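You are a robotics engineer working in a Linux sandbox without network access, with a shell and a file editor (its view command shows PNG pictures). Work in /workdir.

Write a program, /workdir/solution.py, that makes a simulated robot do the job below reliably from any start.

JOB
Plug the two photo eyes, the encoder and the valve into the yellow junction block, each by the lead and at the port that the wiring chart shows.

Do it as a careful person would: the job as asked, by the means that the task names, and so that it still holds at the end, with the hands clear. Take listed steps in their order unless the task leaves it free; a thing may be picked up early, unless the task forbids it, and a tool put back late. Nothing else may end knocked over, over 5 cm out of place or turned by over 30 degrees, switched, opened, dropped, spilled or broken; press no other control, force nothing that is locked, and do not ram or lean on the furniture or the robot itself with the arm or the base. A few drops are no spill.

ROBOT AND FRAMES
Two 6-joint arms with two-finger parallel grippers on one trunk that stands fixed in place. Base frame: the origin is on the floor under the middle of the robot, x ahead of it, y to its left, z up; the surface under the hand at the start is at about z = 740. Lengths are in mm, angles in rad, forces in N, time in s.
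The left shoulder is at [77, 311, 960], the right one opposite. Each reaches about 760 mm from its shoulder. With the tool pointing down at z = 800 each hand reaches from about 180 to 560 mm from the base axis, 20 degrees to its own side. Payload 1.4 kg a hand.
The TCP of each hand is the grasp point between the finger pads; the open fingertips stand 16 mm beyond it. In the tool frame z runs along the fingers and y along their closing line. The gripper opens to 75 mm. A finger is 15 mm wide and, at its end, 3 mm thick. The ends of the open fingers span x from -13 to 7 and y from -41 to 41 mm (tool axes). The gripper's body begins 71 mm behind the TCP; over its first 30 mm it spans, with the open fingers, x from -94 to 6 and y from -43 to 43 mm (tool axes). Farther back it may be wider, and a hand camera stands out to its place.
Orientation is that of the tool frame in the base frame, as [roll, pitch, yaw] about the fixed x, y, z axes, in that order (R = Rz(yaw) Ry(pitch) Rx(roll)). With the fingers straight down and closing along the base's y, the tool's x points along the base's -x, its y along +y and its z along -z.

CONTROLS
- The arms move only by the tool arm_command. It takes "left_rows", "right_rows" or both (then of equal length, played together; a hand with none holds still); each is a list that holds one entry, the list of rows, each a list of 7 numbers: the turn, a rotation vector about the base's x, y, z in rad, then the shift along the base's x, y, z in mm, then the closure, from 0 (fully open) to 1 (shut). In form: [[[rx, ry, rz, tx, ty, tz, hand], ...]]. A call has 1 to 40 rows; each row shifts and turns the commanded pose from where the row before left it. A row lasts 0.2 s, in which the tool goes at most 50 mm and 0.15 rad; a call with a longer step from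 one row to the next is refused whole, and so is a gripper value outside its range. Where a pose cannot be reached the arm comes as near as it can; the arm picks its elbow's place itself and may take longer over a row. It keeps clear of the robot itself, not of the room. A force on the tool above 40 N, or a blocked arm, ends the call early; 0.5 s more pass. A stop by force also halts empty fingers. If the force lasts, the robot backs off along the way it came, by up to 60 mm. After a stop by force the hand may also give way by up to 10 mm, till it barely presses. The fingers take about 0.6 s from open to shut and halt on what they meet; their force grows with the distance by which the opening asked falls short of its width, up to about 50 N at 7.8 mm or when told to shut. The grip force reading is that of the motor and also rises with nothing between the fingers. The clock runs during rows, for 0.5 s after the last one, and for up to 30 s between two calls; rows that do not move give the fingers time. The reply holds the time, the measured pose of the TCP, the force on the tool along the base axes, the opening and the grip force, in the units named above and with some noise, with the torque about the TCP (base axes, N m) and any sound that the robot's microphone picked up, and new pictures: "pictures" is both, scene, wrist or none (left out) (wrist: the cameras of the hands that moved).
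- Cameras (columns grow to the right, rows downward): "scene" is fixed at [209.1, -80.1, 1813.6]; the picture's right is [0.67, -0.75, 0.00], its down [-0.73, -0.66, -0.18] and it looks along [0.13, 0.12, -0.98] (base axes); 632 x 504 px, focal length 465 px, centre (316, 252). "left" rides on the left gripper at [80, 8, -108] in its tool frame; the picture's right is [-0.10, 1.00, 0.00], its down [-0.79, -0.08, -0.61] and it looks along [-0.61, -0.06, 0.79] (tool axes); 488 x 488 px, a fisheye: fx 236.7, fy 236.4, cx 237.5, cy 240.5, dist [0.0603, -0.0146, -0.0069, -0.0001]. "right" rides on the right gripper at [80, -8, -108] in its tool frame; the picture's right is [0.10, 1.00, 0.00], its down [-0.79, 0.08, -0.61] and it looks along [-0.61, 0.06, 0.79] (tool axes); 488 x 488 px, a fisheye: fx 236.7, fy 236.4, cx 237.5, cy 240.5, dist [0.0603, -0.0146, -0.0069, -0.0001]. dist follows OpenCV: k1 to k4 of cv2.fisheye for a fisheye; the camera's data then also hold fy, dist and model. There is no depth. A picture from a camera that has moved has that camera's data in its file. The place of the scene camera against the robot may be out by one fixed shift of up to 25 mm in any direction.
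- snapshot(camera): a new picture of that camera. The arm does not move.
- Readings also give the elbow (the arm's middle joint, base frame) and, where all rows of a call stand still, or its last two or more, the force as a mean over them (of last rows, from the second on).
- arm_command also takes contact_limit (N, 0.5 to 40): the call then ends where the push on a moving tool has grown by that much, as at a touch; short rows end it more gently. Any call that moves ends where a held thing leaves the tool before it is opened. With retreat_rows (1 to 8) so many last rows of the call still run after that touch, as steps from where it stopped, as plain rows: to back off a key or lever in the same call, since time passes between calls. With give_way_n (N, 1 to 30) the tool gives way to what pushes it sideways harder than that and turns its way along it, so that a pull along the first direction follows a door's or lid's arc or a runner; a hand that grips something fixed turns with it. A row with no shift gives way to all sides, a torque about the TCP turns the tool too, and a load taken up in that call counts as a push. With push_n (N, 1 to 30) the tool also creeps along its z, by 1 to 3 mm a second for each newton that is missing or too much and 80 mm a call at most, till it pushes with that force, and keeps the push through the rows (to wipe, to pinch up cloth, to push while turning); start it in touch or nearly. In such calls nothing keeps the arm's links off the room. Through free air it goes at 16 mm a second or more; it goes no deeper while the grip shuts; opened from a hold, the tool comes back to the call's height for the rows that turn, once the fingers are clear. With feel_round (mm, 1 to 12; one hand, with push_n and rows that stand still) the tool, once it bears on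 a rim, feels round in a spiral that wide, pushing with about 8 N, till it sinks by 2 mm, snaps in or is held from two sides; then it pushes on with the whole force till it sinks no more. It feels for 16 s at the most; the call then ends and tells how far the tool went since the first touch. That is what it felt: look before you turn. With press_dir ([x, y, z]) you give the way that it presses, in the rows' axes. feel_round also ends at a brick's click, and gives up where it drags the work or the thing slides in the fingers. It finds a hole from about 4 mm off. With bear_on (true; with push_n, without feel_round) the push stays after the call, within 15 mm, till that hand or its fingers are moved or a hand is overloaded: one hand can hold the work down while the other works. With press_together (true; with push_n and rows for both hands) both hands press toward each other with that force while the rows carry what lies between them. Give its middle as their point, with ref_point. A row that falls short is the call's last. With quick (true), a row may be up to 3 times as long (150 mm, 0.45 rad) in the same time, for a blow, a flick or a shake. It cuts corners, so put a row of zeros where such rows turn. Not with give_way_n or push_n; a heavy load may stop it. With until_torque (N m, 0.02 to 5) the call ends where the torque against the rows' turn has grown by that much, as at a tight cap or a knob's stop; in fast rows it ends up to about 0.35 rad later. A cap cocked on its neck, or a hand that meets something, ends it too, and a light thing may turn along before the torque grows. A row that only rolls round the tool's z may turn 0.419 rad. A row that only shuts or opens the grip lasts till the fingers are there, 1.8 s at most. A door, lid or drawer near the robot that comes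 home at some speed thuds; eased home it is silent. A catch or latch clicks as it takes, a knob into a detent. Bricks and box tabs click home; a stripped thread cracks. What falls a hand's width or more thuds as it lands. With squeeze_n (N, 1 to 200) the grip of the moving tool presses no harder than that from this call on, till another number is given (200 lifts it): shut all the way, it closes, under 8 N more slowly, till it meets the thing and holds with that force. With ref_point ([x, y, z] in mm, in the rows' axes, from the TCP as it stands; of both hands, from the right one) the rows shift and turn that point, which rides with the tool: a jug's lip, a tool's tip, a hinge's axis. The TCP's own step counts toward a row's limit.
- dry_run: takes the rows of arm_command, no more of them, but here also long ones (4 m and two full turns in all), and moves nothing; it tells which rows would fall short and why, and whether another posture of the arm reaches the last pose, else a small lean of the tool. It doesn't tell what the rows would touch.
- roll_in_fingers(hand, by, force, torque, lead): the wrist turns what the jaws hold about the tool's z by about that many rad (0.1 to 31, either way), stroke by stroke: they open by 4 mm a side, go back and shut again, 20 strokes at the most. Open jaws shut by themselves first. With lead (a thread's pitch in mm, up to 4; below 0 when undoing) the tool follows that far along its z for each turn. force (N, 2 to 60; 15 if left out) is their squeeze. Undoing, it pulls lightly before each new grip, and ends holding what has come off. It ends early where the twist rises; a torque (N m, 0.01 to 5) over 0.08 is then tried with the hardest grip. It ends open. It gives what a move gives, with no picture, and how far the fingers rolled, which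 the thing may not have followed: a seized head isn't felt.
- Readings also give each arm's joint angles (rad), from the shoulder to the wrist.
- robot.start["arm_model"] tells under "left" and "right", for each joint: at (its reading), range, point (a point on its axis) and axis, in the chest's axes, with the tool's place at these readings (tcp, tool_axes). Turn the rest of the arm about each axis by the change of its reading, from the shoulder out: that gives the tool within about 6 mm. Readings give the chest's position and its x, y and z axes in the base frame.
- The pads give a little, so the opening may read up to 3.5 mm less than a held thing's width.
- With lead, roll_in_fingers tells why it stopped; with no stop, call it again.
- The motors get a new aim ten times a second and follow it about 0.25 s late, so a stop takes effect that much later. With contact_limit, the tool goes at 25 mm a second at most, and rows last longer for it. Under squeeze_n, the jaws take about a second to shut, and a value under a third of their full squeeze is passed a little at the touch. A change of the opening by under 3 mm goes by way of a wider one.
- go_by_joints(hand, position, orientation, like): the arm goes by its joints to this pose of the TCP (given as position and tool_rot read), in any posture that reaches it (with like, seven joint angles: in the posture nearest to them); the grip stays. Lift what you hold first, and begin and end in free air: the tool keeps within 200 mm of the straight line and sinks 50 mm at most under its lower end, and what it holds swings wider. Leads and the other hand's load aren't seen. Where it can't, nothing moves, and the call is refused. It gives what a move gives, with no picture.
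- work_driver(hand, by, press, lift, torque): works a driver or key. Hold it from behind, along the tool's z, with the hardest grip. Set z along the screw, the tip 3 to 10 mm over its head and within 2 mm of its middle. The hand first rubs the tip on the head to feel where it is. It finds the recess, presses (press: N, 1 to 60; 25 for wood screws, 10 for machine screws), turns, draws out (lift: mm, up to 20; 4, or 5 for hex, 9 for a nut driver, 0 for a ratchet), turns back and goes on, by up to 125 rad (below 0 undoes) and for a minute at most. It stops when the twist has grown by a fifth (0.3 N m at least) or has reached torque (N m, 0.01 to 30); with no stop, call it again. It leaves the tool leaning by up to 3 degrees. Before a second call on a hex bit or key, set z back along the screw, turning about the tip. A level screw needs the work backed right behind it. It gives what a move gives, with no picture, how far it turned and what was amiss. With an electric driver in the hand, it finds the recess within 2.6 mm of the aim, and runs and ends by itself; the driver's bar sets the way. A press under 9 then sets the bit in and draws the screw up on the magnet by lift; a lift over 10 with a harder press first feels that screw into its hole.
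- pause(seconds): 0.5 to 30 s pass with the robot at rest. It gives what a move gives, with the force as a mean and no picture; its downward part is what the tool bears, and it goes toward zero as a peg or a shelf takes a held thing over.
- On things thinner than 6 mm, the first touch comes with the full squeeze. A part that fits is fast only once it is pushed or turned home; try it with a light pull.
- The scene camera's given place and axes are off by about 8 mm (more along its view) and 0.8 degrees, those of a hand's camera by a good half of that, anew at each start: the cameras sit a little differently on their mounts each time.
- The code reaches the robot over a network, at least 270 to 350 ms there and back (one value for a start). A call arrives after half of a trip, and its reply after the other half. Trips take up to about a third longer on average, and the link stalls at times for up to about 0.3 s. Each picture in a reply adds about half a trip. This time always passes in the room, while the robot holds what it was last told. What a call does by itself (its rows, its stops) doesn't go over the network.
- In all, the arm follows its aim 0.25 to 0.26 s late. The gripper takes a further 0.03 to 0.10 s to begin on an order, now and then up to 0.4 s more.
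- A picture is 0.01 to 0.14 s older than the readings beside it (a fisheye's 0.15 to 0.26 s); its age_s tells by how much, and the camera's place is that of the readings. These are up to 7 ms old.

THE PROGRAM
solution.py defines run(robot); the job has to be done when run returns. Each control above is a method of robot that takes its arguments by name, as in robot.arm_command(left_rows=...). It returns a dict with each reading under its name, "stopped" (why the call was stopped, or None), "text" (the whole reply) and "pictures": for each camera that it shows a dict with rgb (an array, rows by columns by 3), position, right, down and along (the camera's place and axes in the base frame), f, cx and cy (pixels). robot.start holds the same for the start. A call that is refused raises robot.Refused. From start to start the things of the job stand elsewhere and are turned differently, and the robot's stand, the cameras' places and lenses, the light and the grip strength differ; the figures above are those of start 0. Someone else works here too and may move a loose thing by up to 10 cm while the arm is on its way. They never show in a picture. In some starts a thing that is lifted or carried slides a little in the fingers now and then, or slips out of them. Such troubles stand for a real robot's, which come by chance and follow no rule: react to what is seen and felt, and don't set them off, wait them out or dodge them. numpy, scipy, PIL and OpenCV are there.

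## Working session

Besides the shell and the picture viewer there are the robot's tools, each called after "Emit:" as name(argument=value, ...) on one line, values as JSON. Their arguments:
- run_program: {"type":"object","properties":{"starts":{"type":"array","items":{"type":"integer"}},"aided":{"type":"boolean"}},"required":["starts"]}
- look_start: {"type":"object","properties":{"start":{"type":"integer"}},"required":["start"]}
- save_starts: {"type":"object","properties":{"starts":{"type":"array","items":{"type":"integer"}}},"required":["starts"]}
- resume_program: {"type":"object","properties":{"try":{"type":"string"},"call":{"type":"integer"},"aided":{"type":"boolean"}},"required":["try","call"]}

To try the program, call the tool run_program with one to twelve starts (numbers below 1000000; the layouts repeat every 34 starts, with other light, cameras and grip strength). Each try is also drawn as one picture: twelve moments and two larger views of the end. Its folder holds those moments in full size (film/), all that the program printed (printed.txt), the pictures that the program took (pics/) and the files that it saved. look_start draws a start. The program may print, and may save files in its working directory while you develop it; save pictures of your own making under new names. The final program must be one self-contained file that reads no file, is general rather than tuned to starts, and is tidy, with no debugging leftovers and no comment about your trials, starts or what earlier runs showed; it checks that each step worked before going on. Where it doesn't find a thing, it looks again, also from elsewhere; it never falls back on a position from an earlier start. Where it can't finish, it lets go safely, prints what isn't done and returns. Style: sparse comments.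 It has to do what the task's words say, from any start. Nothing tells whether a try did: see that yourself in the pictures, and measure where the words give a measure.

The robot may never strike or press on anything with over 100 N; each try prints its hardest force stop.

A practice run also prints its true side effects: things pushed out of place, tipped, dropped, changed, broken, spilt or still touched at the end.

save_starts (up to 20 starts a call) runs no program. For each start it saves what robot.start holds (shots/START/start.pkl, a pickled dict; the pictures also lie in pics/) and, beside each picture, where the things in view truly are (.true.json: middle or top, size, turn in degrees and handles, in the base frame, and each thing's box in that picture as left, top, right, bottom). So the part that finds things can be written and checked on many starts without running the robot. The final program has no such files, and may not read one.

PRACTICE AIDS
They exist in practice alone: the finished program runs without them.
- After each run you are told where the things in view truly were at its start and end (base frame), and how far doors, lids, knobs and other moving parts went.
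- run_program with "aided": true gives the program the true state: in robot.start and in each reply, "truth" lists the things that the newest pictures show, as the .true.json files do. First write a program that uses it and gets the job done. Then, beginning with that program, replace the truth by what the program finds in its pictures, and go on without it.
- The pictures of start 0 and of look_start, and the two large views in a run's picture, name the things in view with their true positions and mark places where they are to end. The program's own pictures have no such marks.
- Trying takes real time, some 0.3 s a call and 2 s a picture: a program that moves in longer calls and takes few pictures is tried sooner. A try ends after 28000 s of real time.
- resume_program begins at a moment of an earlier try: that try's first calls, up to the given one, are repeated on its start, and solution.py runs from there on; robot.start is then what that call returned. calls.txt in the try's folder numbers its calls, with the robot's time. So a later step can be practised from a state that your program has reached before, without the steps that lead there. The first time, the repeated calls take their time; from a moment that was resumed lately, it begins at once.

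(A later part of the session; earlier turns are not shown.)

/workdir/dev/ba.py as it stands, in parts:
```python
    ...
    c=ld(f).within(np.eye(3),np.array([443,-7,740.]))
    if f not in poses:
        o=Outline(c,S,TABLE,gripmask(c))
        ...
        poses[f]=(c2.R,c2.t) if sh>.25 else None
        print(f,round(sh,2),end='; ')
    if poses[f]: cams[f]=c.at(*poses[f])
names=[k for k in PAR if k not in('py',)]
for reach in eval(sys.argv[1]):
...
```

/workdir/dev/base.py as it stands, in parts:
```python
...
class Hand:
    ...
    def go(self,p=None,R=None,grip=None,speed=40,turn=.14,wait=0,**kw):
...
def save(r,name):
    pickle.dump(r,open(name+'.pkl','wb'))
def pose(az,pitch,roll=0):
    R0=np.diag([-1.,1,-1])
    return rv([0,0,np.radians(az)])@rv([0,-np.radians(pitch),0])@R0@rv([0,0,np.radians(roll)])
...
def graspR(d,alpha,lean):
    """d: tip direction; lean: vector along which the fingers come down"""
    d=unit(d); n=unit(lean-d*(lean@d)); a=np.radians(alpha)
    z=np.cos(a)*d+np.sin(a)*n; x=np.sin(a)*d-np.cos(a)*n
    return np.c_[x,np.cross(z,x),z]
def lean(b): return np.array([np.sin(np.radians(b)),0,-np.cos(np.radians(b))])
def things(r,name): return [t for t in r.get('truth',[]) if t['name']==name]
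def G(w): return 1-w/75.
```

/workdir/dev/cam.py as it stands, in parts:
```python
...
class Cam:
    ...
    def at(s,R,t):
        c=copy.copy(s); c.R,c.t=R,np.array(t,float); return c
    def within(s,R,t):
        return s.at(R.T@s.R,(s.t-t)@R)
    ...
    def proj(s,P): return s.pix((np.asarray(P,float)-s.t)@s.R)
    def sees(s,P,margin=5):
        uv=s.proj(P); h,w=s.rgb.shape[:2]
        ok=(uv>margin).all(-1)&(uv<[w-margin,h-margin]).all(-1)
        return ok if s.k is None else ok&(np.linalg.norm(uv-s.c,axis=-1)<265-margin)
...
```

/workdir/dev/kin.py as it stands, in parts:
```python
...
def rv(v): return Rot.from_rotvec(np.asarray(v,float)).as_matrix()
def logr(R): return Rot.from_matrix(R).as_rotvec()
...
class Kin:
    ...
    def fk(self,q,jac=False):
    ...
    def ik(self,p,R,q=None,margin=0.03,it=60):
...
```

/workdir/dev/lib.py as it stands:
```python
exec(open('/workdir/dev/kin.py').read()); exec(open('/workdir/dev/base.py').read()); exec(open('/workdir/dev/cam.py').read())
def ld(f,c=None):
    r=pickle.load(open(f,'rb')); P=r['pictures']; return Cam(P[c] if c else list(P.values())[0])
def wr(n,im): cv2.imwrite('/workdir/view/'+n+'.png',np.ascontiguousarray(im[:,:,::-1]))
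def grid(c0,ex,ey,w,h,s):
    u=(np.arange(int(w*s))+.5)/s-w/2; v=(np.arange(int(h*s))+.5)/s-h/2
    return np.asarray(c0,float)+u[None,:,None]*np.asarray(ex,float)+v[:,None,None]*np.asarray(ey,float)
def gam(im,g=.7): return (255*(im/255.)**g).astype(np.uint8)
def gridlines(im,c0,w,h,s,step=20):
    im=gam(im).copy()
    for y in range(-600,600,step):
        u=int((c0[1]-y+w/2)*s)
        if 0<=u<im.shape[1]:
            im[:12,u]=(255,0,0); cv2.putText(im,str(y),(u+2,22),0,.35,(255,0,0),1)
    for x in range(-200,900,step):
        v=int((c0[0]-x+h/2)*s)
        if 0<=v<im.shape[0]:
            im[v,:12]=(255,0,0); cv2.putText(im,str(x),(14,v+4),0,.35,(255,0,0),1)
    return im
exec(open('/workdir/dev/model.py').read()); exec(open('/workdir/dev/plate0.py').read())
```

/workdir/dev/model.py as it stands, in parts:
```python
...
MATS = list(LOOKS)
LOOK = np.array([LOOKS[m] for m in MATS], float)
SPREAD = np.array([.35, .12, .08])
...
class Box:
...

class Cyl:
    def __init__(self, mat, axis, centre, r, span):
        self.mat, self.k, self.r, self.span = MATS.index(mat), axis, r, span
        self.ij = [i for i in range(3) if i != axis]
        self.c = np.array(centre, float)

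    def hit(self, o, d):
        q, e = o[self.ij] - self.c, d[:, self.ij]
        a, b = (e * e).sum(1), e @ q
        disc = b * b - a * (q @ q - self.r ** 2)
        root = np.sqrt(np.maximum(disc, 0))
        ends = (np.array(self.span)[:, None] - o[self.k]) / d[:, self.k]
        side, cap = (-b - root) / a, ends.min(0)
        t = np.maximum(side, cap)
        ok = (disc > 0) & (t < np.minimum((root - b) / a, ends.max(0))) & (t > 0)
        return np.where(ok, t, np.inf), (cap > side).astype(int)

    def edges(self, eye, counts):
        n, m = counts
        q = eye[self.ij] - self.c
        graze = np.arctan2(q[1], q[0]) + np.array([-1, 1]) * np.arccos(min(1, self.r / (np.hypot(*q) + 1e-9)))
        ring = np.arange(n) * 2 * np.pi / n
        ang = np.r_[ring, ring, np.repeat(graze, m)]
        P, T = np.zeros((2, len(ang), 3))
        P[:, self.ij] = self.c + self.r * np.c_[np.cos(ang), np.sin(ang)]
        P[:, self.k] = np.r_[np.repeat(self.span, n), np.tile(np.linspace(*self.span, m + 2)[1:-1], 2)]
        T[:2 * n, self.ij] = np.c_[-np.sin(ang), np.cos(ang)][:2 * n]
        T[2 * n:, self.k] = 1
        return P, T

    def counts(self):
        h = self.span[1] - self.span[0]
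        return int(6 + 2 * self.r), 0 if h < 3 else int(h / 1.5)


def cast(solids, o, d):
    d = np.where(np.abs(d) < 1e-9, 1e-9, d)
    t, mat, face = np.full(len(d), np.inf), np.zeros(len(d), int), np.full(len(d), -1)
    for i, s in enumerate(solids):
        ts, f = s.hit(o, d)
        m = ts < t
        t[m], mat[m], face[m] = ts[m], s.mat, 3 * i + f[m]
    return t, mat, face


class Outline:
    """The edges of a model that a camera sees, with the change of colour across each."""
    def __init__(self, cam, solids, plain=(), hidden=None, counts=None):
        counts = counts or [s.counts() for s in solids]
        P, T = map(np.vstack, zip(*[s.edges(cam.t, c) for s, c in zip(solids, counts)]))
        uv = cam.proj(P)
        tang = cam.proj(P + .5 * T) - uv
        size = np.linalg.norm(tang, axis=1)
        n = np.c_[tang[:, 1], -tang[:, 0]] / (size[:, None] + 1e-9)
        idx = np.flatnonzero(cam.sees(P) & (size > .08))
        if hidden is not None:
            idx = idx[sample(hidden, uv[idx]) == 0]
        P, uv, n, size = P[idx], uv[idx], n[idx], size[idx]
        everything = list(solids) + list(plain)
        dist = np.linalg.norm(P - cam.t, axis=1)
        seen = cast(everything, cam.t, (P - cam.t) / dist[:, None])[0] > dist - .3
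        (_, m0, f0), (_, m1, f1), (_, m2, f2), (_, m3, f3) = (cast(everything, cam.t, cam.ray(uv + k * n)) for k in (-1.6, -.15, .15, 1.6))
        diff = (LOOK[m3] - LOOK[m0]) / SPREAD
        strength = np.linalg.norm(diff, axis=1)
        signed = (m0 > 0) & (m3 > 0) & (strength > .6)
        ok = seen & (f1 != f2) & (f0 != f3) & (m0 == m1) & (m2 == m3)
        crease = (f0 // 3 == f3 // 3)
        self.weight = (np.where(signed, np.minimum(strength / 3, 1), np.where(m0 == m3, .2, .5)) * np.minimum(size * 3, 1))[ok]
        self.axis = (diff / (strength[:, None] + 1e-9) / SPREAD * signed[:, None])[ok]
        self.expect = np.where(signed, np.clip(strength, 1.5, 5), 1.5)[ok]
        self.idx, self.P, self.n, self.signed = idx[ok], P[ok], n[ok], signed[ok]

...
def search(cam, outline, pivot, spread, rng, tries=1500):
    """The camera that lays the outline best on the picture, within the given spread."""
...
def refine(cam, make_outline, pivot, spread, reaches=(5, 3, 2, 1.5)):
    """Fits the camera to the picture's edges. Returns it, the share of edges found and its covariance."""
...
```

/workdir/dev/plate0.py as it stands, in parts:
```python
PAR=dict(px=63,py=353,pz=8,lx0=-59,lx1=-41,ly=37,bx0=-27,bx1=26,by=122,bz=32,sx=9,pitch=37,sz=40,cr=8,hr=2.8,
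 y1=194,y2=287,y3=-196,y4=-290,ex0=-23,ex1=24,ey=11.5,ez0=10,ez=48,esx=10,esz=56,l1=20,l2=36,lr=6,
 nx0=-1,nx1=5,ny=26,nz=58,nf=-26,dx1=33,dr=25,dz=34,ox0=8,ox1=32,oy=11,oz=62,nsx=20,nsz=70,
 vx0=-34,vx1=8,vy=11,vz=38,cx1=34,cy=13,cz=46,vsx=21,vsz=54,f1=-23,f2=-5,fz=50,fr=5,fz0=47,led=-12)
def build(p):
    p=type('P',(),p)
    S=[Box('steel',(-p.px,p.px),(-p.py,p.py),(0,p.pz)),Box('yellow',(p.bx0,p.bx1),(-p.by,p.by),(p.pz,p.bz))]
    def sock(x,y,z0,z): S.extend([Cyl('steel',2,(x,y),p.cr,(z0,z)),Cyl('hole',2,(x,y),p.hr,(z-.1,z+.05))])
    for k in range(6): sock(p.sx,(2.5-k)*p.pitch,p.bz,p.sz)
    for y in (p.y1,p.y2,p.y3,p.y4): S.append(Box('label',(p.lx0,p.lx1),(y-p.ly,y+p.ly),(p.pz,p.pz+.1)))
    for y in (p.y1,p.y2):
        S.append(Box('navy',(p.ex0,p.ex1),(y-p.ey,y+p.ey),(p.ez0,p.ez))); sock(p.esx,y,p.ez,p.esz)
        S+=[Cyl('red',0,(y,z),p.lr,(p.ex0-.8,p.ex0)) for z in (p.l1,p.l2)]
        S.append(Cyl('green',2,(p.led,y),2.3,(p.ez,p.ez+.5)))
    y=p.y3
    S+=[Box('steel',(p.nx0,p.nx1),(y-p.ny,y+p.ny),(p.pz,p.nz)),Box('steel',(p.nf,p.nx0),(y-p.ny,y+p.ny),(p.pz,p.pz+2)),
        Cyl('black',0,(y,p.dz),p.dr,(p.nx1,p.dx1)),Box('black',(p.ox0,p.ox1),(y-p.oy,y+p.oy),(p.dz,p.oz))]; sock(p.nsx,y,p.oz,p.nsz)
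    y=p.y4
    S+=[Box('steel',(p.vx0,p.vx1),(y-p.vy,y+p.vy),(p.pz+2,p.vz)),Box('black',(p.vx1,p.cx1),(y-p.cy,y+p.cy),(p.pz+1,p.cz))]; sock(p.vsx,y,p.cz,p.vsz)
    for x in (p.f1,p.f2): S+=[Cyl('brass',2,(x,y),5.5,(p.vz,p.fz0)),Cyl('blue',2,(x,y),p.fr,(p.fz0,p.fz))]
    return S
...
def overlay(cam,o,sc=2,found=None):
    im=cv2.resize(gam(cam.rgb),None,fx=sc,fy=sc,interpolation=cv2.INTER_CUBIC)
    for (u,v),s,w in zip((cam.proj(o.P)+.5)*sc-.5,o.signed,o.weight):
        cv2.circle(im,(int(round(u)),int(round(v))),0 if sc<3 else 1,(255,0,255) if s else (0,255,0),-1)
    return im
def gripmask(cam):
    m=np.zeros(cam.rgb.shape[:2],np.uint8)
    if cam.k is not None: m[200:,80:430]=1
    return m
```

View /workdir/view/a.png

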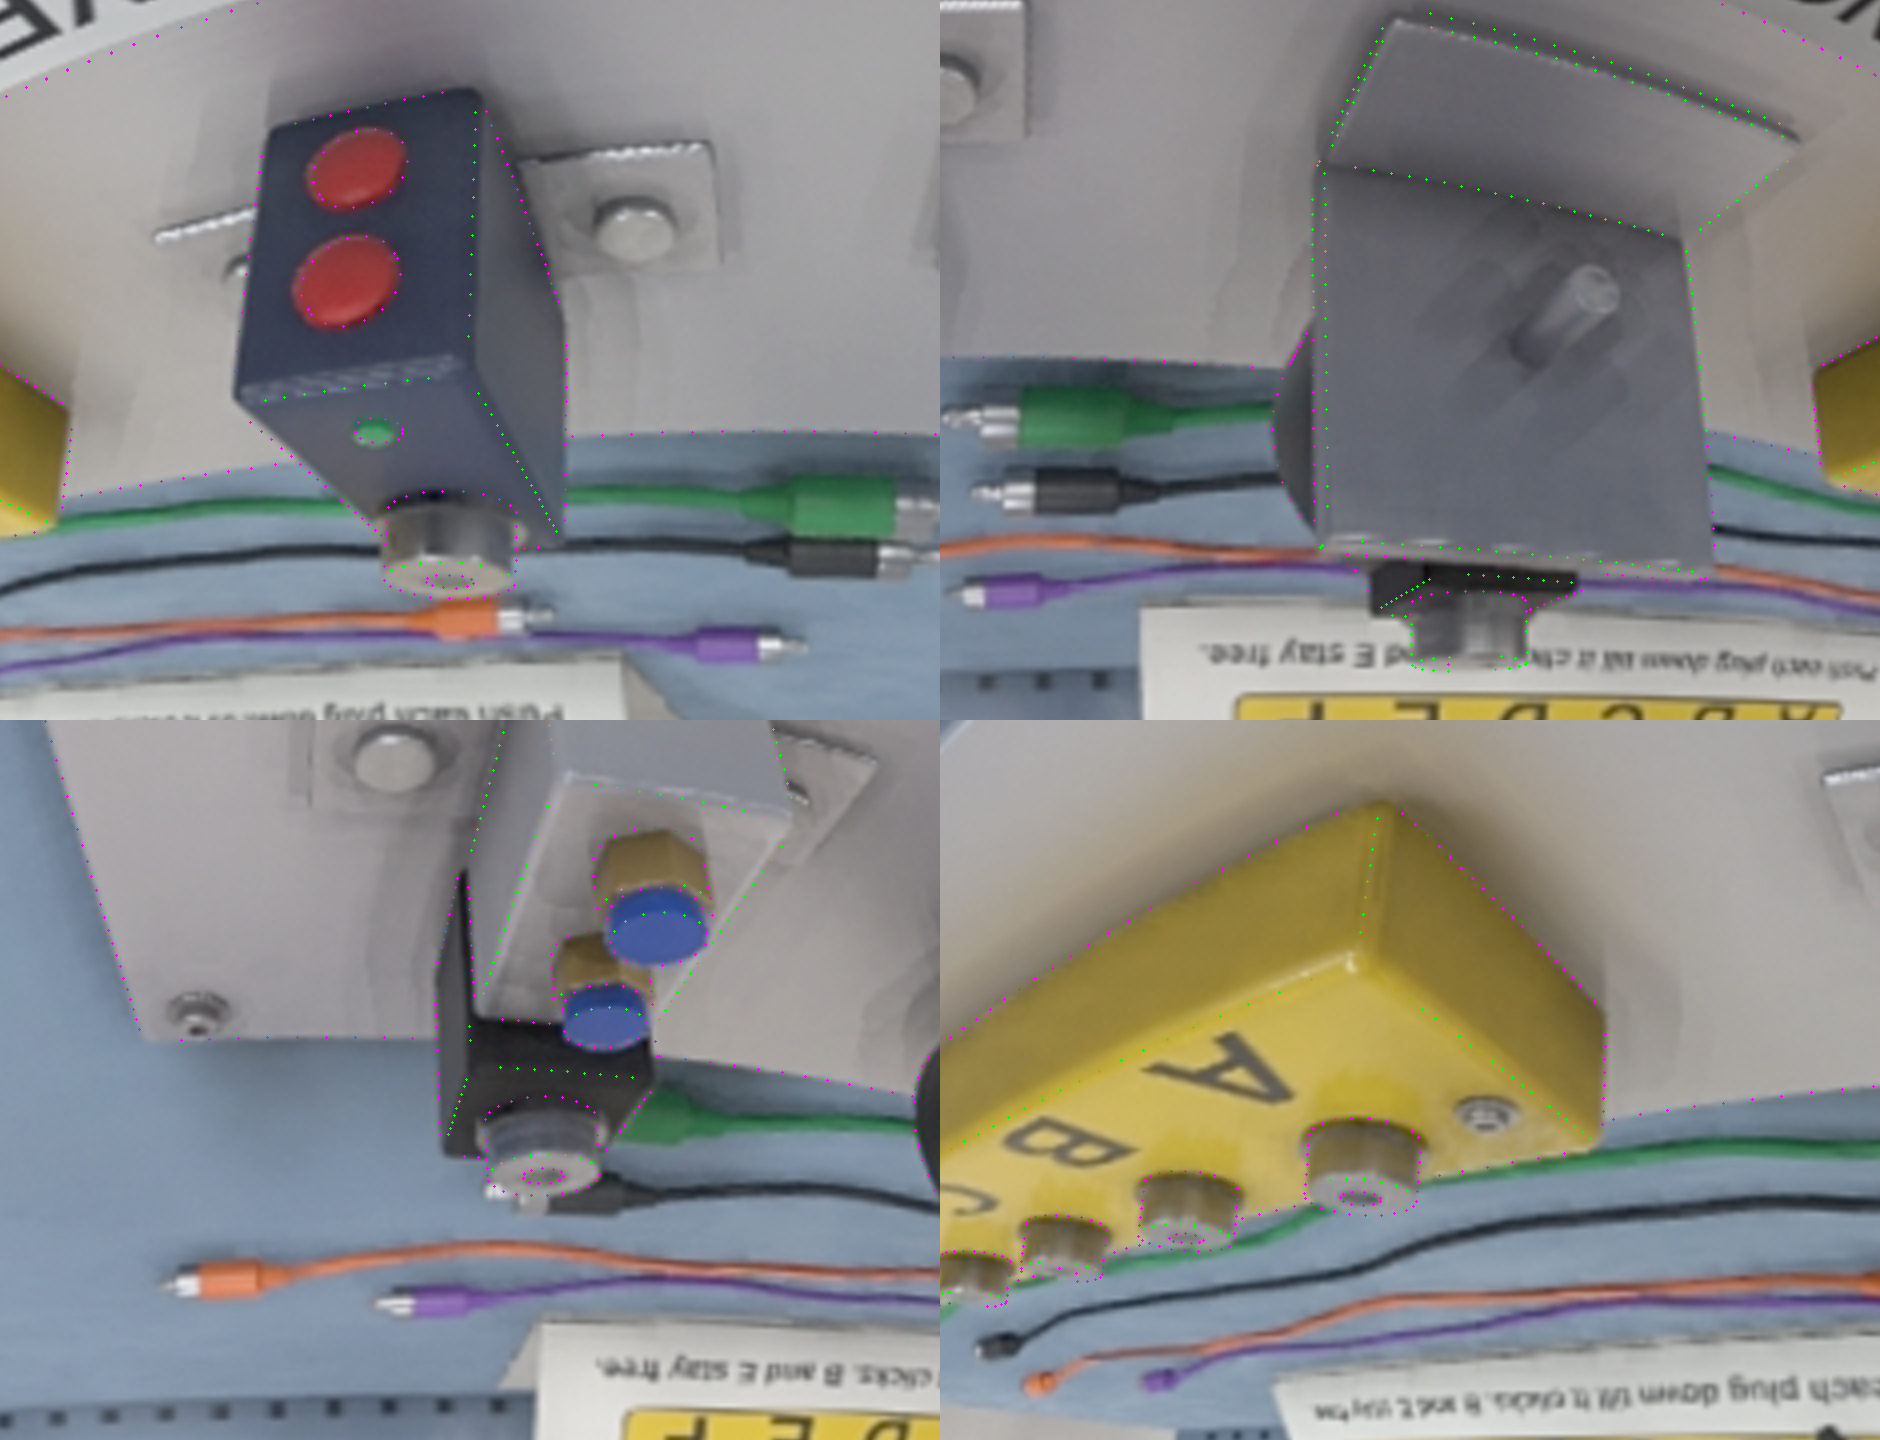

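```bash
cd /workdir; python3 - <<'E'
s=open('dev/model.py').read()
a=s.index('class Cyl:'); b=s.index('def cast(')
s=s[:a]+'''class Cyl:
    def __init__(self, mat, axis, centre, r, span, r_end=None):
        self.mat, self.k, self.r, self.span = MATS.index(mat), axis, r, span
        self.ij = [i for i in range(3) if i != axis]
        self.c = np.array(centre, float)
        self.taper = 0 if r_end is None else (r_end - r) / (span[1] - span[0])

    def radius(self, along):
        return self.r + self.taper * (along - self.span[0])

    def hit(self, o, d):
        q, e, r, s = o[self.ij] - self.c, d[:, self.ij], self.radius(o[self.k]), self.taper * d[:, self.k]
        a, b = (e * e).sum(1) - s * s, e @ q - s * r
        disc = b * b - a * (q @ q - r * r)
        root = np.sqrt(np.maximum(disc, 0))
        ends = (np.array(self.span)[:, None] - o[self.k]) / d[:, self.k]
        side, cap = (-b - root) / a, ends.min(0)
        t = np.maximum(side, cap)
        ok = (disc > 0) & (t < np.minimum((root - b) / a, ends.max(0))) & (t > 0)
        return np.where(ok, t, np.inf), (cap > side).astype(int)

    def edges(self, eye, counts):
        n, m = counts
        q = eye[self.ij] - self.c
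        graze = np.arctan2(q[1], q[0]) + np.array([-1, 1]) * np.arccos(np.clip(self.radius(eye[self.k]) / (np.hypot(*q) + 1e-9), -1, 1))
        ring = (np.arange(n) + .5) * 2 * np.pi / n + graze[0]
        ang = np.r_[ring, ring, np.repeat(graze, m)]
        out = np.c_[np.cos(ang), np.sin(ang)]
        P, T = np.zeros((2, len(ang), 3))
        P[:, self.k] = np.r_[np.repeat(self.span, n), np.tile(np.linspace(*self.span, m + 2)[1:-1], 2)]
        P[:, self.ij] = self.c + self.radius(P[:, self.k, None]) * out
        T[:2 * n, self.ij] = out[:2 * n, ::-1] * [-1, 1]
        T[2 * n:, self.ij] = self.taper * out[2 * n:]
        T[2 * n:, self.k] = 1
        return P, T

    def counts(self):
        h = self.span[1] - self.span[0]
        return int(self.density * (6 + 2 * self.r)), 0 if h < 3 else int(self.density * h / 1.5)

    density = 1


'''+s[b:]
s=s.replace('''        diff = (LOOK[m3] - LOOK[m0]) / SPREAD
        strength = np.linalg.norm(diff, axis=1)
        signed = (m0 > 0) & (m3 > 0) & (strength > .6)
''','''        diff = (LOOK[m3] - LOOK[m0]) / SPREAD
        strength = np.linalg.norm(diff, axis=1)
        signed = strength > np.where((m0 > 0) & (m3 > 0), 1, 2.5)
''').replace("        crease = (f0 // 3 == f3 // 3)\n","")
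open('dev/model.py','w').write(s)
E
cat >> dev/plate0.py <<'E'
PP=dict(tip=25,pin=2.4,nut0=15,nr=7,body0=7,br=6.5,body1=-13,b0=4.3,b1=2.8,end=-25)
def plugmodel(col,p=PP):
    p=type('P',(),p)
    S=[Cyl('steel',2,(0,0),p.pin,(p.nut0,p.tip-2)),Cyl('steel',2,(0,0),p.pin,(p.tip-2,p.tip),1.2),Cyl('steel',2,(0,0),p.nr,(p.body0,p.nut0)),
       Cyl(col,2,(0,0),p.br,(p.body1,p.body0)),Cyl(col,2,(0,0),p.b1,(p.end,p.body1),p.b0)]
    for s in S: s.density=2
    return S
def lying(yaw):
    d=np.array([np.cos(yaw),np.sin(yaw),0]); return np.c_[[0,0,1],np.cross(d,[0,0,1]),d]
UNDER=[Box('table',(-30,-7.1),(-200,200),(-200,200))]
E
cat > dev/t5.py <<'E'
exec(open('/workdir/dev/lib.py').read())
import json
from scipy.optimize import least_squares
P2,poses=pickle.load(open('dev/ba.pkl','rb')); PAR.update(P2)
rng=np.random.default_rng(0)
I=[]
for st in (0,1,8):
    T=[t for t in json.load(open(f'shots/{st}/pics/000_scene.true.json'))['things'] if 'plug' in t['name']]
    obs=[]
    org={0:[443,-7,740.],1:[447,0,740],8:[440,0,740]}[st]
    for f in poses:
        if f'start{st}/' not in f or not poses[f]: continue
        c=ld(f).at(*poses[f])
        if c.t[2]<120: continue
        for t in T:
            P=np.array(t['centre'])-org; yaw=np.radians((t['yaw']+90)%180-90)+np.pi/2*np.sign(P[1])
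            P=P*1.03; P[2]=2
            if not c.sees(P,30) or c.proj(P)[1]>195 or np.linalg.norm(P-c.t)>260: continue
            S=plugmodel(t['name'].split()[0]); R=lying(yaw)
            k=c.within(R,P); mk=lambda k:Outline(k,S,UNDER)
            sp=np.array([4,10,10,.05,.01,.01])
            k=search(k,mk(k),np.zeros(3),sp,rng,600); k,sh,cov=refine(k,mk,np.zeros(3),sp)
            if sh>.5:
                uv=k.proj(np.zeros(3)); obs.append((c,uv,np.array(t['centre'],float),np.linalg.norm(k.t)))
                if len(I)<24 and rng.random()<.6:
                    u,v=(uv*5).astype(int); im=overlay(k,mk(k),5)[v-75:v+75,u-155:u+155]
                    if im.shape[:2]==(150,310): I.append(im)
    def res(x):
        R=rv([0,0,x[4]]); return np.concatenate([c.proj((R.T@(P-x[:3]))*x[3])-uv for c,uv,P,_ in obs])
    r=least_squares(res,[*org,1,0],loss='soft_l1'); x=r.x
    print(st,len(obs),x,'1/scale %.4f'%(1/x[3]),np.median(np.abs(r.fun)),'dist ratio',np.median([d/np.linalg.norm((P-x[:3])-c.t/x[3]) for c,uv,P,d in obs]), 'plate top',x[2]+PAR['pz']/x[3])
wr('a',np.vstack([np.hstack(I[k:k+6]) for k in range(0,len(I)-5,6)]))
E
python3 dev/t5.py
```

```text
0 9 [439.36   0.46 747.66   0.99  -0.  ] 1/scale 1.0139 0.4873889143177479 dist ratio 0.9816081630633593 plate top 749.9557323787836
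1 12 [439.68  -0.43 746.79   0.98   0.  ] 1/scale 1.0172 0.16025931464915288 dist ratio 0.9807574954035874 plate top 749.0975568138282
8 12 [440.15   0.2  746.36   0.98  -0.  ] 1/scale 1.0158 0.14398818751203635 dist ratio 0.9920736100680023 plate top 748.6628672980454
```

View /workdir/view/a.png

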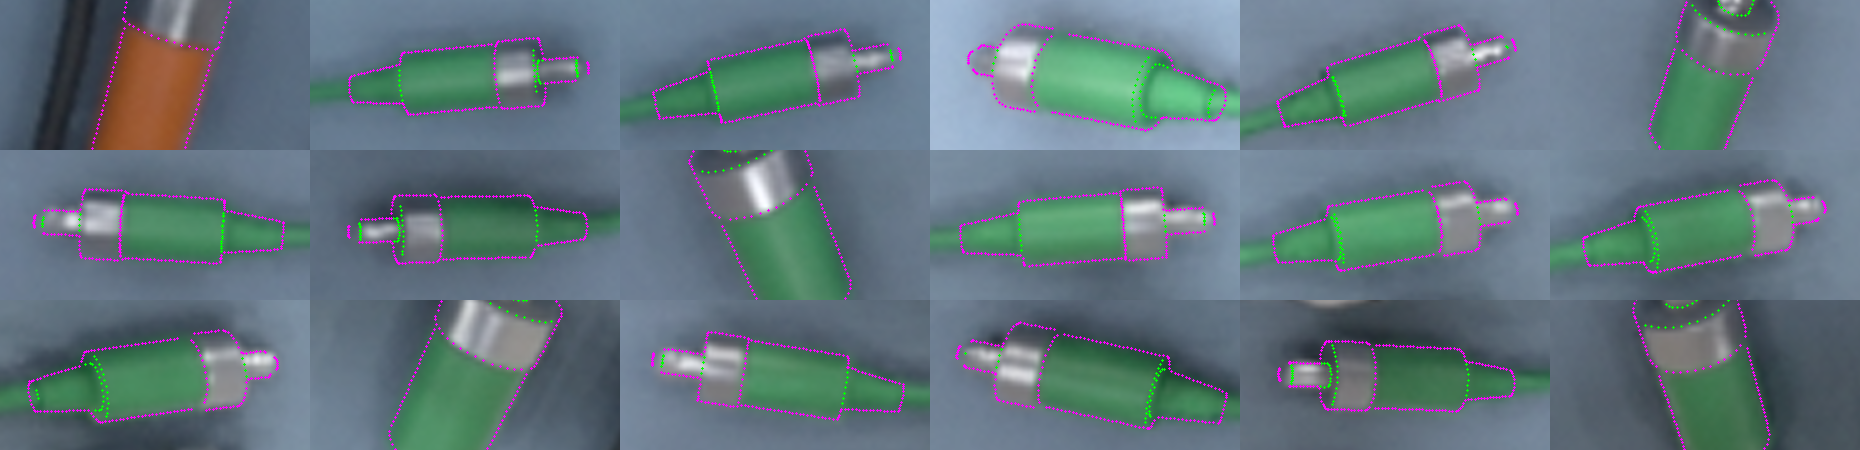

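```bash
cd /workdir
python3 - <<'E'
exec(open('/workdir/dev/lib.py').read())
import glob
for st in (0,8):
  s=pickle.load(open(f'runs/007_start{st}/start.pkl','rb'))
  for side,rg in (('left',range(13)),('right',range(13,26))):
    K=Kin(s,side); E=[]
    for k in rg:
        r=pickle.load(open(f'runs/007_start{st}/p%02d.pkl'%k,'rb'))
        p,R=K.fk(np.delete(r[side+'_joint angles'],2))
        E.append(np.r_[p-r[side+'_position'],np.degrees(logr(R@Rot.from_euler('xyz',r[side+'_tool_rot']).as_matrix().T))])
    print(np.mean(E,0),np.std(E,0))
E
cat > dev/e4.py <<'E'
def run(robot):
    L=Hand(robot,'left'); log=[]
    def rec(tag): log.append((tag,L.cp.copy(),L.cR.copy(),L.r))
    L.go([330,400,900],pose(0,20),grip=1,speed=30,turn=.1)
    L.go([450,400,790],pose(0,55),speed=25,turn=.1,wait=2);rec('free')
    for ax in range(3):
        for s in [1]*5+[-1]*6:
            L.go(L.cp+np.eye(3)[ax]*s,wait=2);rec('step%d'%ax)
    L.go([450,400,790],pose(0,55),wait=2);rec('free')
    for k in range(14):
        L.go(L.cp+[0,0,-6],speed=3,wait=3);rec('press')
        if L.r['stopped']: break
    pickle.dump((robot.start,log),open('log.pkl','wb'))
    L.go(L.cp+[0,0,100],speed=20)
E
cat dev/kin.py dev/base.py dev/e4.py > solution.py
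```

```text
[-0.03 -0.45  0.37 -0.01 -0.   -0.04] [0.29 0.33 0.26 0.04 0.06 0.05]
[-0.14 -0.08  0.26  0.   -0.   -0.02] [0.27 0.25 0.4  0.03 0.08 0.05]
[ 0.05 -0.2  -0.08 -0.02 -0.   -0.03] [0.21 0.32 0.21 0.04 0.04 0.04]
[-0.05 -0.16 -0.07  0.01  0.02 -0.03] [0.25 0.25 0.18 0.06 0.06 0.08]
```

Emit:
run_program(starts=[0,8])

```text
start 0: the program ran to its end; ended at 70 s after 45 calls; force stops 1, the hardest at 48 N; side effects: none; picture: runs/008_start0/film.png
truly, at the start (base frame, mm): orange lead middle [632.0, -25.0, 744.0]; orange plug middle [644.0, 232.0, 747.0], turned 173.0 degrees; orange plug middle [628.0, -282.0, 747.0], turned -1.0 degrees; green lead middle [550.0, -54.0, 743.0]; green plug middle [556.0, 206.0, 747.0], turned -1.0 degrees; green plug middle [543.0, -313.0, 747.0], turned 178.0 degrees; purple lead middle [678.0, 94.0, 743.0]; purple plug middle [695.0, 353.0, 747.0], turned 176.0 degrees; purple plug middle [662.0, -165.0, 747.0], turned -3.0 degrees; black lead middle [620.0, 56.0, 744.0]; black plug middle [630.0, 314.0, 746.0], turned -5.0 degrees; black plug middle [611.0, -203.0, 747.0], turned -180.0 degrees
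truly, at the end (base frame, mm): orange lead middle [632.0, -25.0, 744.0]; orange plug middle [644.0, 232.0, 747.0], turned 173.0 degrees; orange plug middle [628.0, -282.0, 747.0], turned -1.0 degrees; green lead middle [550.0, -54.0, 743.0]; green plug middle [556.0, 206.0, 747.0], turned -1.0 degrees; green plug middle [543.0, -313.0, 747.0], turned 178.0 degrees; purple lead middle [678.0, 94.0, 743.0]; purple plug middle [695.0, 353.0, 747.0], turned 176.0 degrees; purple plug middle [662.0, -165.0, 747.0], turned -3.0 degrees; black lead middle [620.0, 56.0, 744.0]; black plug middle [630.0, 314.0, 746.0], turned -5.0 degrees; black plug middle [611.0, -203.0, 747.0], turned -180.0 degrees

start 8: the program ran to its end; ended at 68 s after 44 calls; force stops 1, the hardest at 40 N; side effects: none; picture: runs/008_start8/film.png
truly, at the start (base frame, mm): orange lead middle [649.0, -103.0, 743.0]; orange plug middle [633.0, 156.0, 747.0], turned -176.0 degrees; orange plug middle [673.0, -360.0, 747.0], turned 9.0 degrees; green lead middle [538.0, 1.0, 743.0]; green plug middle [542.0, 261.0, 747.0], turned 179.0 degrees; green plug middle [534.0, -258.0, 747.0], turned 179.0 degrees; purple lead middle [680.0, -23.0, 743.0]; purple plug middle [673.0, 237.0, 747.0], turned 180.0 degrees; purple plug middle [707.0, -281.0, 747.0], turned 11.0 degrees; black lead middle [579.0, 3.0, 743.0]; black plug middle [573.0, 262.0, 747.0], turned -179.0 degrees; black plug middle [585.0, -257.0, 747.0], turned -179.0 degrees
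truly, at the end (base frame, mm): orange lead middle [649.0, -103.0, 743.0]; orange plug middle [633.0, 156.0, 747.0], turned -176.0 degrees; orange plug middle [673.0, -360.0, 747.0], turned 9.0 degrees; green lead middle [538.0, 1.0, 743.0]; green plug middle [542.0, 261.0, 747.0], turned 179.0 degrees; green plug middle [534.0, -258.0, 747.0], turned 179.0 degrees; purple lead middle [680.0, -23.0, 743.0]; purple plug middle [673.0, 237.0, 747.0], turned 180.0 degrees; purple plug middle [707.0, -281.0, 747.0], turned 11.0 degrees; black lead middle [579.0, 3.0, 743.0]; black plug middle [573.0, 262.0, 747.0], turned -179.0 degrees; black plug middle [585.0, -257.0, 747.0], turned -179.0 degrees
```

```bash
cd /workdir; python3 - <<'E'
exec(open('/workdir/dev/lib.py').read())
s,log=pickle.load(open('runs/008_start0/log.pkl','rb')); K=Kin(s,'left')
o=log[0][1]
for ax in range(3):
    print('cmd',[int(cp[ax]-o[ax]) for t,cp,cR,r in log if t=='step%d'%ax])
    print(np.array([r['left_position']-o for t,cp,cR,r in log if t=='step%d'%ax]).T)
for st in (0,8):
  s,log=pickle.load(open(f'runs/008_start{st}/log.pkl','rb')); K=Kin(s,'left')
  for t,cp,cR,r in log:
    if t!='press': continue
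    q=np.delete(r['left_joint angles'],2); qc,_=K.ik(cp,cR,q); p,R,J,_=K.fk(q,True)
    F=np.array(r.get('left_mean force',r['left_force']));T=np.array(r['left_wrist_torque'])
    tau=J[:3].T@F/1000+J[3:].T@T
    print(cp[2],r['left_position'],np.degrees(logr(R@cR.T))[1].round(1),F,T[1],'dq',np.degrees(q-qc)[1:4],'tau',tau[1:4],(r['stopped'] or '')[:30])
E
```

```text
cmd [1, 2, 3, 4, 5, 4, 3, 2, 1, 0, -1]
[[-0.3 -0.2  1.9  3.9  3.9  4.   2.7  0.6  0.5 -0.6 -2.1]
 [ 0.9  0.3  0.3  0.5  0.5  0.5  1.2  0.4  0.4  0.   0.3]
 [ 0.5 -0.5  0.8  0.8  0.8  0.8  0.3 -0.8 -0.8 -0.7 -1.3]]
cmd [1, 2, 3, 4, 5, 4, 3, 2, 1, 0, -1]
[[-2.1 -1.  -1.  -1.  -1.9 -1.9 -1.9 -1.8 -1.7 -1.4 -1.2]
 [ 1.   2.4  3.7  3.7  4.5  4.6  3.1  2.5  0.8 -0.3 -1. ]
 [-1.2 -0.1 -0.1 -0.1 -0.6 -0.7 -1.3 -0.7 -0.3 -0.2 -0.3]]
cmd [1, 2, 3, 4, 5, 4, 3, 2, 1, 0, -1]
[[-1.3 -0.7 -0.6 -1.  -0.5 -0.9 -0.9 -1.1 -1.3 -1.4 -1.2]
 [-1.1 -1.1 -1.2 -0.6 -1.  -1.2 -1.3 -1.8 -1.5 -1.5 -1.5]
 [ 0.2  1.8  2.6  4.2  5.1  4.2  3.8  2.7  1.3 -0.4 -1.4]]
784.0 [449.4, 400.1, 783.4] 0.1 [-0.62 -0.27  1.33] 0.01 dq [-0.03  0.11  0.07] tau [-0.37 -0.05 -0.09] 
778.0 [449.0, 399.7, 777.7] 0.0 [-0.23 -0.12  1.21] 0.07 dq [-0.14  0.25 -0.08] tau [-0.34 -0.12 -0.08] 
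772.0 [449.2, 399.0, 771.2] 0.1 [-0.2   0.14  1.07] -0.01 dq [-0.03  0.31 -0.19] tau [-0.39 -0.21 -0.16] 
766.0 [448.4, 399.6, 765.9] 0.0 [-0.98 -0.02  1.47] 0.03 dq [-0.27  0.3   0.  ] tau [-0.35  0.07 -0.05] 
760.0 [449.4, 399.5, 760.1] 0.0 [-1.07  0.14  1.37] 0.01 dq [-0.3   0.16  0.17] tau [-0.32  0.09 -0.05] 
754.0 [449.3, 400.4, 753.7] 0.1 [-0.8  -0.35  1.33] 0.0 dq [-0.11  0.12  0.13] tau [-0.33  0.07 -0.06] 
748.0 [448.6, 401.0, 748.5] 0.2 [-4.48 -1.39 15.37] 2.53 dq [-0.43  0.23  0.35] tau [-2.47  0.96  0.69] 
742.0 [448.3, 403.7, 748.2] 0.3 [-2.1 -0.7 15.4] 2.52 dq [-2.03  0.44  1.68] tau [-3.01 -0.08  0.25] stopped in row 3 (left hand): 
784.0 [449.2, 399.7, 784.1] 0.3 [-0.72 -0.34  1.06] 0.03 dq [-0.23  0.08  0.41] tau [-0.24  0.08 -0.01] 
778.0 [449.0, 400.2, 778.1] 0.3 [-0.42 -0.71  1.25] 0.0 dq [-0.22 -0.01  0.49] tau [-0.35 -0.05 -0.08] 
772.0 [448.7, 400.1, 773.0] 0.2 [-0.61 -0.03  1.13] 0.02 dq [-0.45  0.05  0.55] tau [-0.31 -0.02 -0.07] 
766.0 [448.6, 400.5, 765.9] 0.1 [-0.21  0.02  1.16] 0.01 dq [-0.19  0.04  0.24] tau [-0.39 -0.18 -0.14] 
760.0 [448.9, 399.8, 759.5] 0.2 [-0.2   0.34  1.19] 0.02 dq [-0.1   0.13  0.13] tau [-0.41 -0.22 -0.16] 
754.0 [450.1, 399.5, 757.2] -0.4 [-7.9  -1.33 10.39] 0.03 dq [-0.54  0.37 -0.19] tau [-2.33  0.95 -0.32] 
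748.0 [451.7, 398.9, 757.9] -1.0 [ 0.5 -0.3  0.9] 0.0 dq [-1.96  0.6   0.43] tau [-0.42 -0.36 -0.22] stopped in row 2 (left hand): 
```

```bash
cd /workdir; python3 - <<'E'
exec(open('/workdir/dev/lib.py').read())
P2,poses=pickle.load(open('dev/ba.pkl','rb'))
s=1.016
Z='pz bz sz ez0 ez esz l1 l2 nz dz oz nsz vz cz vsz fz fz0'.split()
P={k:((v-2.3)*s+10 if k in Z else v*s) for k,v in P2.items()}
P.update(pitch=38,y1=200,y2=295,y3=-200,y4=-295,lx0=-59.5,ez0=12,fl=9,fh=1.2,nfz=13,led_r=2)
for f in poses:
    if poses[f]: R,t=poses[f]; poses[f]=(R,(t-[0,0,2.3])*s+[0,0,10])
pickle.dump((P,poses),open('dev/ba.pkl','wb'))
t=open('dev/plate0.py').read()
t=t.replace("(-p.py,p.py),(0,p.pz))","(-p.py,p.py),(p.pz-.1,p.pz))")
t=t.replace("S.extend([Cyl('steel',2,(x,y),p.cr,(z0,z))","S.extend([Cyl('steel',2,(x,y),p.fl,(z0,z0+p.fh)),Cyl('steel',2,(x,y),p.cr,(z0,z))")
t=t.replace("(y-p.ny,y+p.ny),(p.pz,p.pz+2))","(y-p.ny,y+p.ny),(p.pz,p.nfz))").replace("(p.led,y),2.3","(p.led,y),p.led_r")
t=t.replace("PAR=dict(","PAR=dict(fl=9,fh=1.2,nfz=13,led_r=2,")
open('dev/plate0.py','w').write(t)
t=open('dev/ba.py').read()
t=t.replace("not in('py',)","not in('pz','y2','y4')").replace("print(f,round(sh,2),end='; ')","").replace("[443,-7,740.]","[440,0,740.]")
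t=t.replace("    if f not in poses:","    if not poses.get(f):")
open('dev/ba.py','w').write(t)
E
export OMP_NUM_THREADS=1 OPENBLAS_NUM_THREADS=1; time python3 dev/ba.py "[3,2,2,1.5]" | grep -v '^$'
```

```text
reach 3 83 share [0.31 0.53 0.7  0.79] maxstep 1.5995964124202815
reach 2 83 share [0.33 0.56 0.71 0.8 ] maxstep 0.319254406611147
reach 2 83 share [0.33 0.56 0.7  0.8 ] maxstep 0.13295538273517968
reach 1.5 83 share [0.33 0.57 0.71 0.8 ] maxstep 0.058434716684901924
{'fl': 9.4, 'fh': 2.4, 'nfz': 11.9, 'led_r': 1.8, 'px': 64.1, 'py': 358.9, 'pz': 10.0, 'lx0': -59.6, 'lx1': -41.6, 'ly': 37.0, 'bx0': -27.0, 'bx1': 27.5, 'by': 124.2, 'bz': 33.2, 'sx': 10.6, 'pitch': 38.0, 'sz': 41.2, 'cr': 7.7, 'hr': 2.9, 'y1': 200.1, 'y2': 295.0, 'y3': -200.1, 'y4': -295.0, 'ex0': -24.0, 'ex1': 24.8, 'ey': 11.5, 'ez0': 10.4, 'ez': 45.0, 'esx': 10.5, 'esz': 53.6, 'l1': 19.4, 'l2': 33.5, 'lr': 4.8, 'nx0': -1.4, 'nx1': 4.4, 'ny': 25.7, 'nz': 61.3, 'nf': -27.5, 'dx1': 33.8, 'dr': 24.6, 'dz': 34.5, 'ox0': 4.0, 'ox1': 32.1, 'oy': 10.4, 'oz': 63.1, 'nsx': 20.6, 'nsz': 71.5, 'vx0': -33.6, 'vx1': 10.8, 'vy': 11.8, 'vz': 37.7, 'cx1': 40.7, 'cy': 12.5, 'cz': 45.0, 'vsx': 26.4, 'vsz': 53.6, 'f1': -23.4, 'f2': -5.4, 'fz': 47.8, 'fr': 4.7, 'fz0': 44.8, 'led': -15.6}
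real	2m24.839s
user	2m20.083s
sys	0m1.027s
```

```bash
cd /workdir; cat > dev/plate.py <<'E'
# Plate frame: x across the plate (away from the robot), y along it, z up from the bench; mm.
SOCKETS = {name: np.array(p) for name, p in {
    **{port: (10.6, 95 - 38 * k, 41.2) for k, port in enumerate('ABCDEF')},
    'near eye': (10.5, 295, 53.6), 'far eye': (10.5, 200, 53.6),
    'encoder': (20.6, -200, 71.5), 'valve': (26.4, -295, 53.6)}.items()}


def plate_model():
    parts = [Box('steel', (-64.1, 64.1), (-358.9, 358.9), (9.9, 10)), Box('yellow', (-27, 27.5), (-124.2, 124.2), (10, 33.2))]
    for x, y, z in SOCKETS.values():
        parts += [Cyl('steel', 2, (x, y), 9.3, (z - 8.5, z - 6)), Cyl('steel', 2, (x, y), 7.7, (z - 6, z)),
                  Cyl('hole', 2, (x, y), 2.9, (z - .1, z + .05))]
    for y in (295, 200, -200, -295):
        parts.append(Box('label', (-59.6, -41.6), (y - 37, y + 37), (10, 10.1)))
    for y in (295, 200):
        parts += [Box('navy', (-24, 24.8), (y - 11.5, y + 11.5), (10.4, 45)), Cyl('green', 2, (-15.6, y), 1.8, (45, 45.5))]
        parts += [Cyl('red', 0, (y, z), 4.8, (-24.8, -24)) for z in (19.4, 33.5)]
    parts += [Box('steel', (-1.4, 4.4), (-225.7, -174.3), (10, 61.3)), Box('steel', (-27.5, -1.4), (-225.7, -174.3), (10, 11.9)),
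              Cyl('black', 0, (-200, 34.5), 24.6, (4.4, 33.8)), Box('black', (4.4, 32.1), (-210.4, -189.6), (34.5, 63.1)),
              Box('steel', (-33.6, 10.8), (-306.8, -283.2), (12, 37.7)), Box('black', (10.8, 40.7), (-307.5, -282.5), (11, 45))]
    for x in (-23.4, -5.4):
        parts += [Cyl('brass', 2, (x, -295), 5.5, (37.7, 44.8)), Cyl('blue', 2, (x, -295), 4.7, (44.8, 47.8))]
    return parts


PLATE = plate_model()
BENCH = [Box('table', (-100, 300), (-480, 480), (-20, 0))]
E
cat > dev/arm.py <<'E'
class Arm:
    def __init__(self, job, side):
        self.job, self.side = job, side
        self.sign = 1 if side == 'left' else -1
        self.kin = Kin(job.start, side)
        self.closure = 0.

    def read(self, name):
        return self.job.last[f'{self.side}_{name}']

    @property
    def p(self):
        return np.array(self.read('position'))

    @property
    def R(self):
        return Rot.from_euler('xyz', self.read('tool_rot')).as_matrix()

    @property
    def q(self):
        return np.array(self.read('joint angles'))[self.kin.idx]

    def send(self, steps, rest=0, **options):
        rows = [[float(v) for v in (*s, self.closure)] for s in list(steps) + [np.zeros(6)] * rest]
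        for k in range(0, len(rows), 40):
            self.job.last = reply = self.job.robot.arm_command(**{self.side + '_rows': [rows[k:k + 40]]}, **options)
            if reply['stopped'] or 'out of reach' in reply['text']:
                return False
        return True

    def follow(self, poses, **options):
        poses = [(self.p, self.R)] + list(poses)
        return self.send([np.r_[logr(Rb @ Ra.T), b - a] for (a, Ra), (b, Rb) in zip(poses, poses[1:])], **options)

    def shift(self, d, turn=(0, 0, 0), speed=25, **options):
        n = int(max(1, np.ceil(np.linalg.norm(d) / speed), np.ceil(np.linalg.norm(turn) / .1)))
        return self.send([np.r_[turn, d] / n] * n, **options)

    def line(self, p, R, **options):
        return self.shift(p - self.p, logr(R @ self.R.T), **options)

    def open_to(self, width, **options):
        self.closure = 1 - width / 75
        return self.send([], **{'rest': 1, **options})
E
cat > dev/e5.py <<'E'
class Job: pass
def run(robot):
    job=Job(); job.robot=robot; job.last=robot.start
    import os
    job.start=pickle.load(open('/workdir/shots/0/start.pkl','rb'))
    L=Arm(job,'left'); rng=np.random.default_rng(0)
    ORG=np.array([440,0,740.]); n=[0]
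    def truth(r): return [(t['centre'],t['yaw'],t['tilt']) for t in things(r,'green plug') if t['centre'][1]>100]
    def shot():
        r=robot.snapshot(camera='left'); r['last']={k:v for k,v in job.last.items() if k!='pictures'}; save(r,'s%02d'%n[0]); n[0]+=1
        return Cam(r['pictures']['left']),r
    def rep(tag):
        r=job.last; print(tag,L.p,r.get('left_mean force',r['left_force']),r['left_wrist_torque'],r['left_grip_width'],[l for l in r['text'].split('\n') if not l.startswith(('left_','right_','chest','time','left joints','right joints'))])
    R=graspR([0,1,0],57,lean(10))
    c=np.array([553,204,747.]); low=np.array([-6,0,16.])
    L.closure=G(26)
    L.line(np.array([480,230,880]),R)
    L.line(c+[0,0,20]-R@low,R,rest=2)
    L.shift([0,0,-40],speed=2,contact_limit=10,rest=2); rep('touch')
    L.open_to(0,rest=4); rep('grip'); shot()
    L.shift([0,0,60],speed=15,rest=2); shot()
    sock=SOCKETS['far eye']
    Rp=pose(-10,57)
    tip=np.array([-6,0,9.])+25*np.array([np.sin(1),0,np.cos(1)])
    L.line(ORG+sock+[0,0,50]-Rp@tip,Rp)
    L.line(ORG+sock+[0,0,14]-Rp@tip,Rp,rest=2)
    fix=None
    for it in range(5):
        c0,r=shot(); c=c0.within(np.eye(3),ORG)
        m=gripmask(c); m[165:,220:265]=1
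        mk=lambda c:Outline(c,PLATE,BENCH,m); sp=np.array([10,10,8,.04,.04,.04])
        c=search(c,mk(c),sock,sp,rng); c,sh,cov=refine(c,mk,sock,sp)
        d=np.array([np.sin(1),0,np.cos(1)]); Rk=np.c_[np.cross([0,1,0],d),[0,1,0],d]
        k=c0.within(L.R@Rk,L.p+L.R@np.array([-6,0,9.]))
        S=plugmodel('green'); mk=lambda k:Outline(k,S); sp=np.array([4,4,4,.03,.05,.001])
        k=search(k,mk(k),np.zeros(3),sp,rng,600); k,sh2,cov2=refine(k,mk,np.zeros(3),sp)
        Q=c.R@k.R.T; ctr=c.t-Q@k.t; ax=Q[:,2]; e=ctr+25*ax-sock
        print('fit',round(sh,2),round(sh2,2),'ctr',ctr+ORG,'ax',ax,'e',e,'truth',truth(r))
        if it==4: break
        w=np.cross(ax,[0,0,-1.]) if it<2 else np.zeros(3)
        arm=L.R@tip
        L.shift(np.array([0,0,8 if it<1 else 4])-e-np.cross(w,arm),w,rest=2)
    for k in range(9):
        L.shift([0,0,-2],speed=1,contact_limit=20,rest=3); rep('down'); print('   ',truth(shot()[1]))
        if job.last['stopped']: break
E
cat dev/kin.py dev/base.py dev/cam.py dev/model.py dev/plate0.py dev/plate.py dev/arm.py dev/e5.py > solution.py
```

```text
(no output)
```

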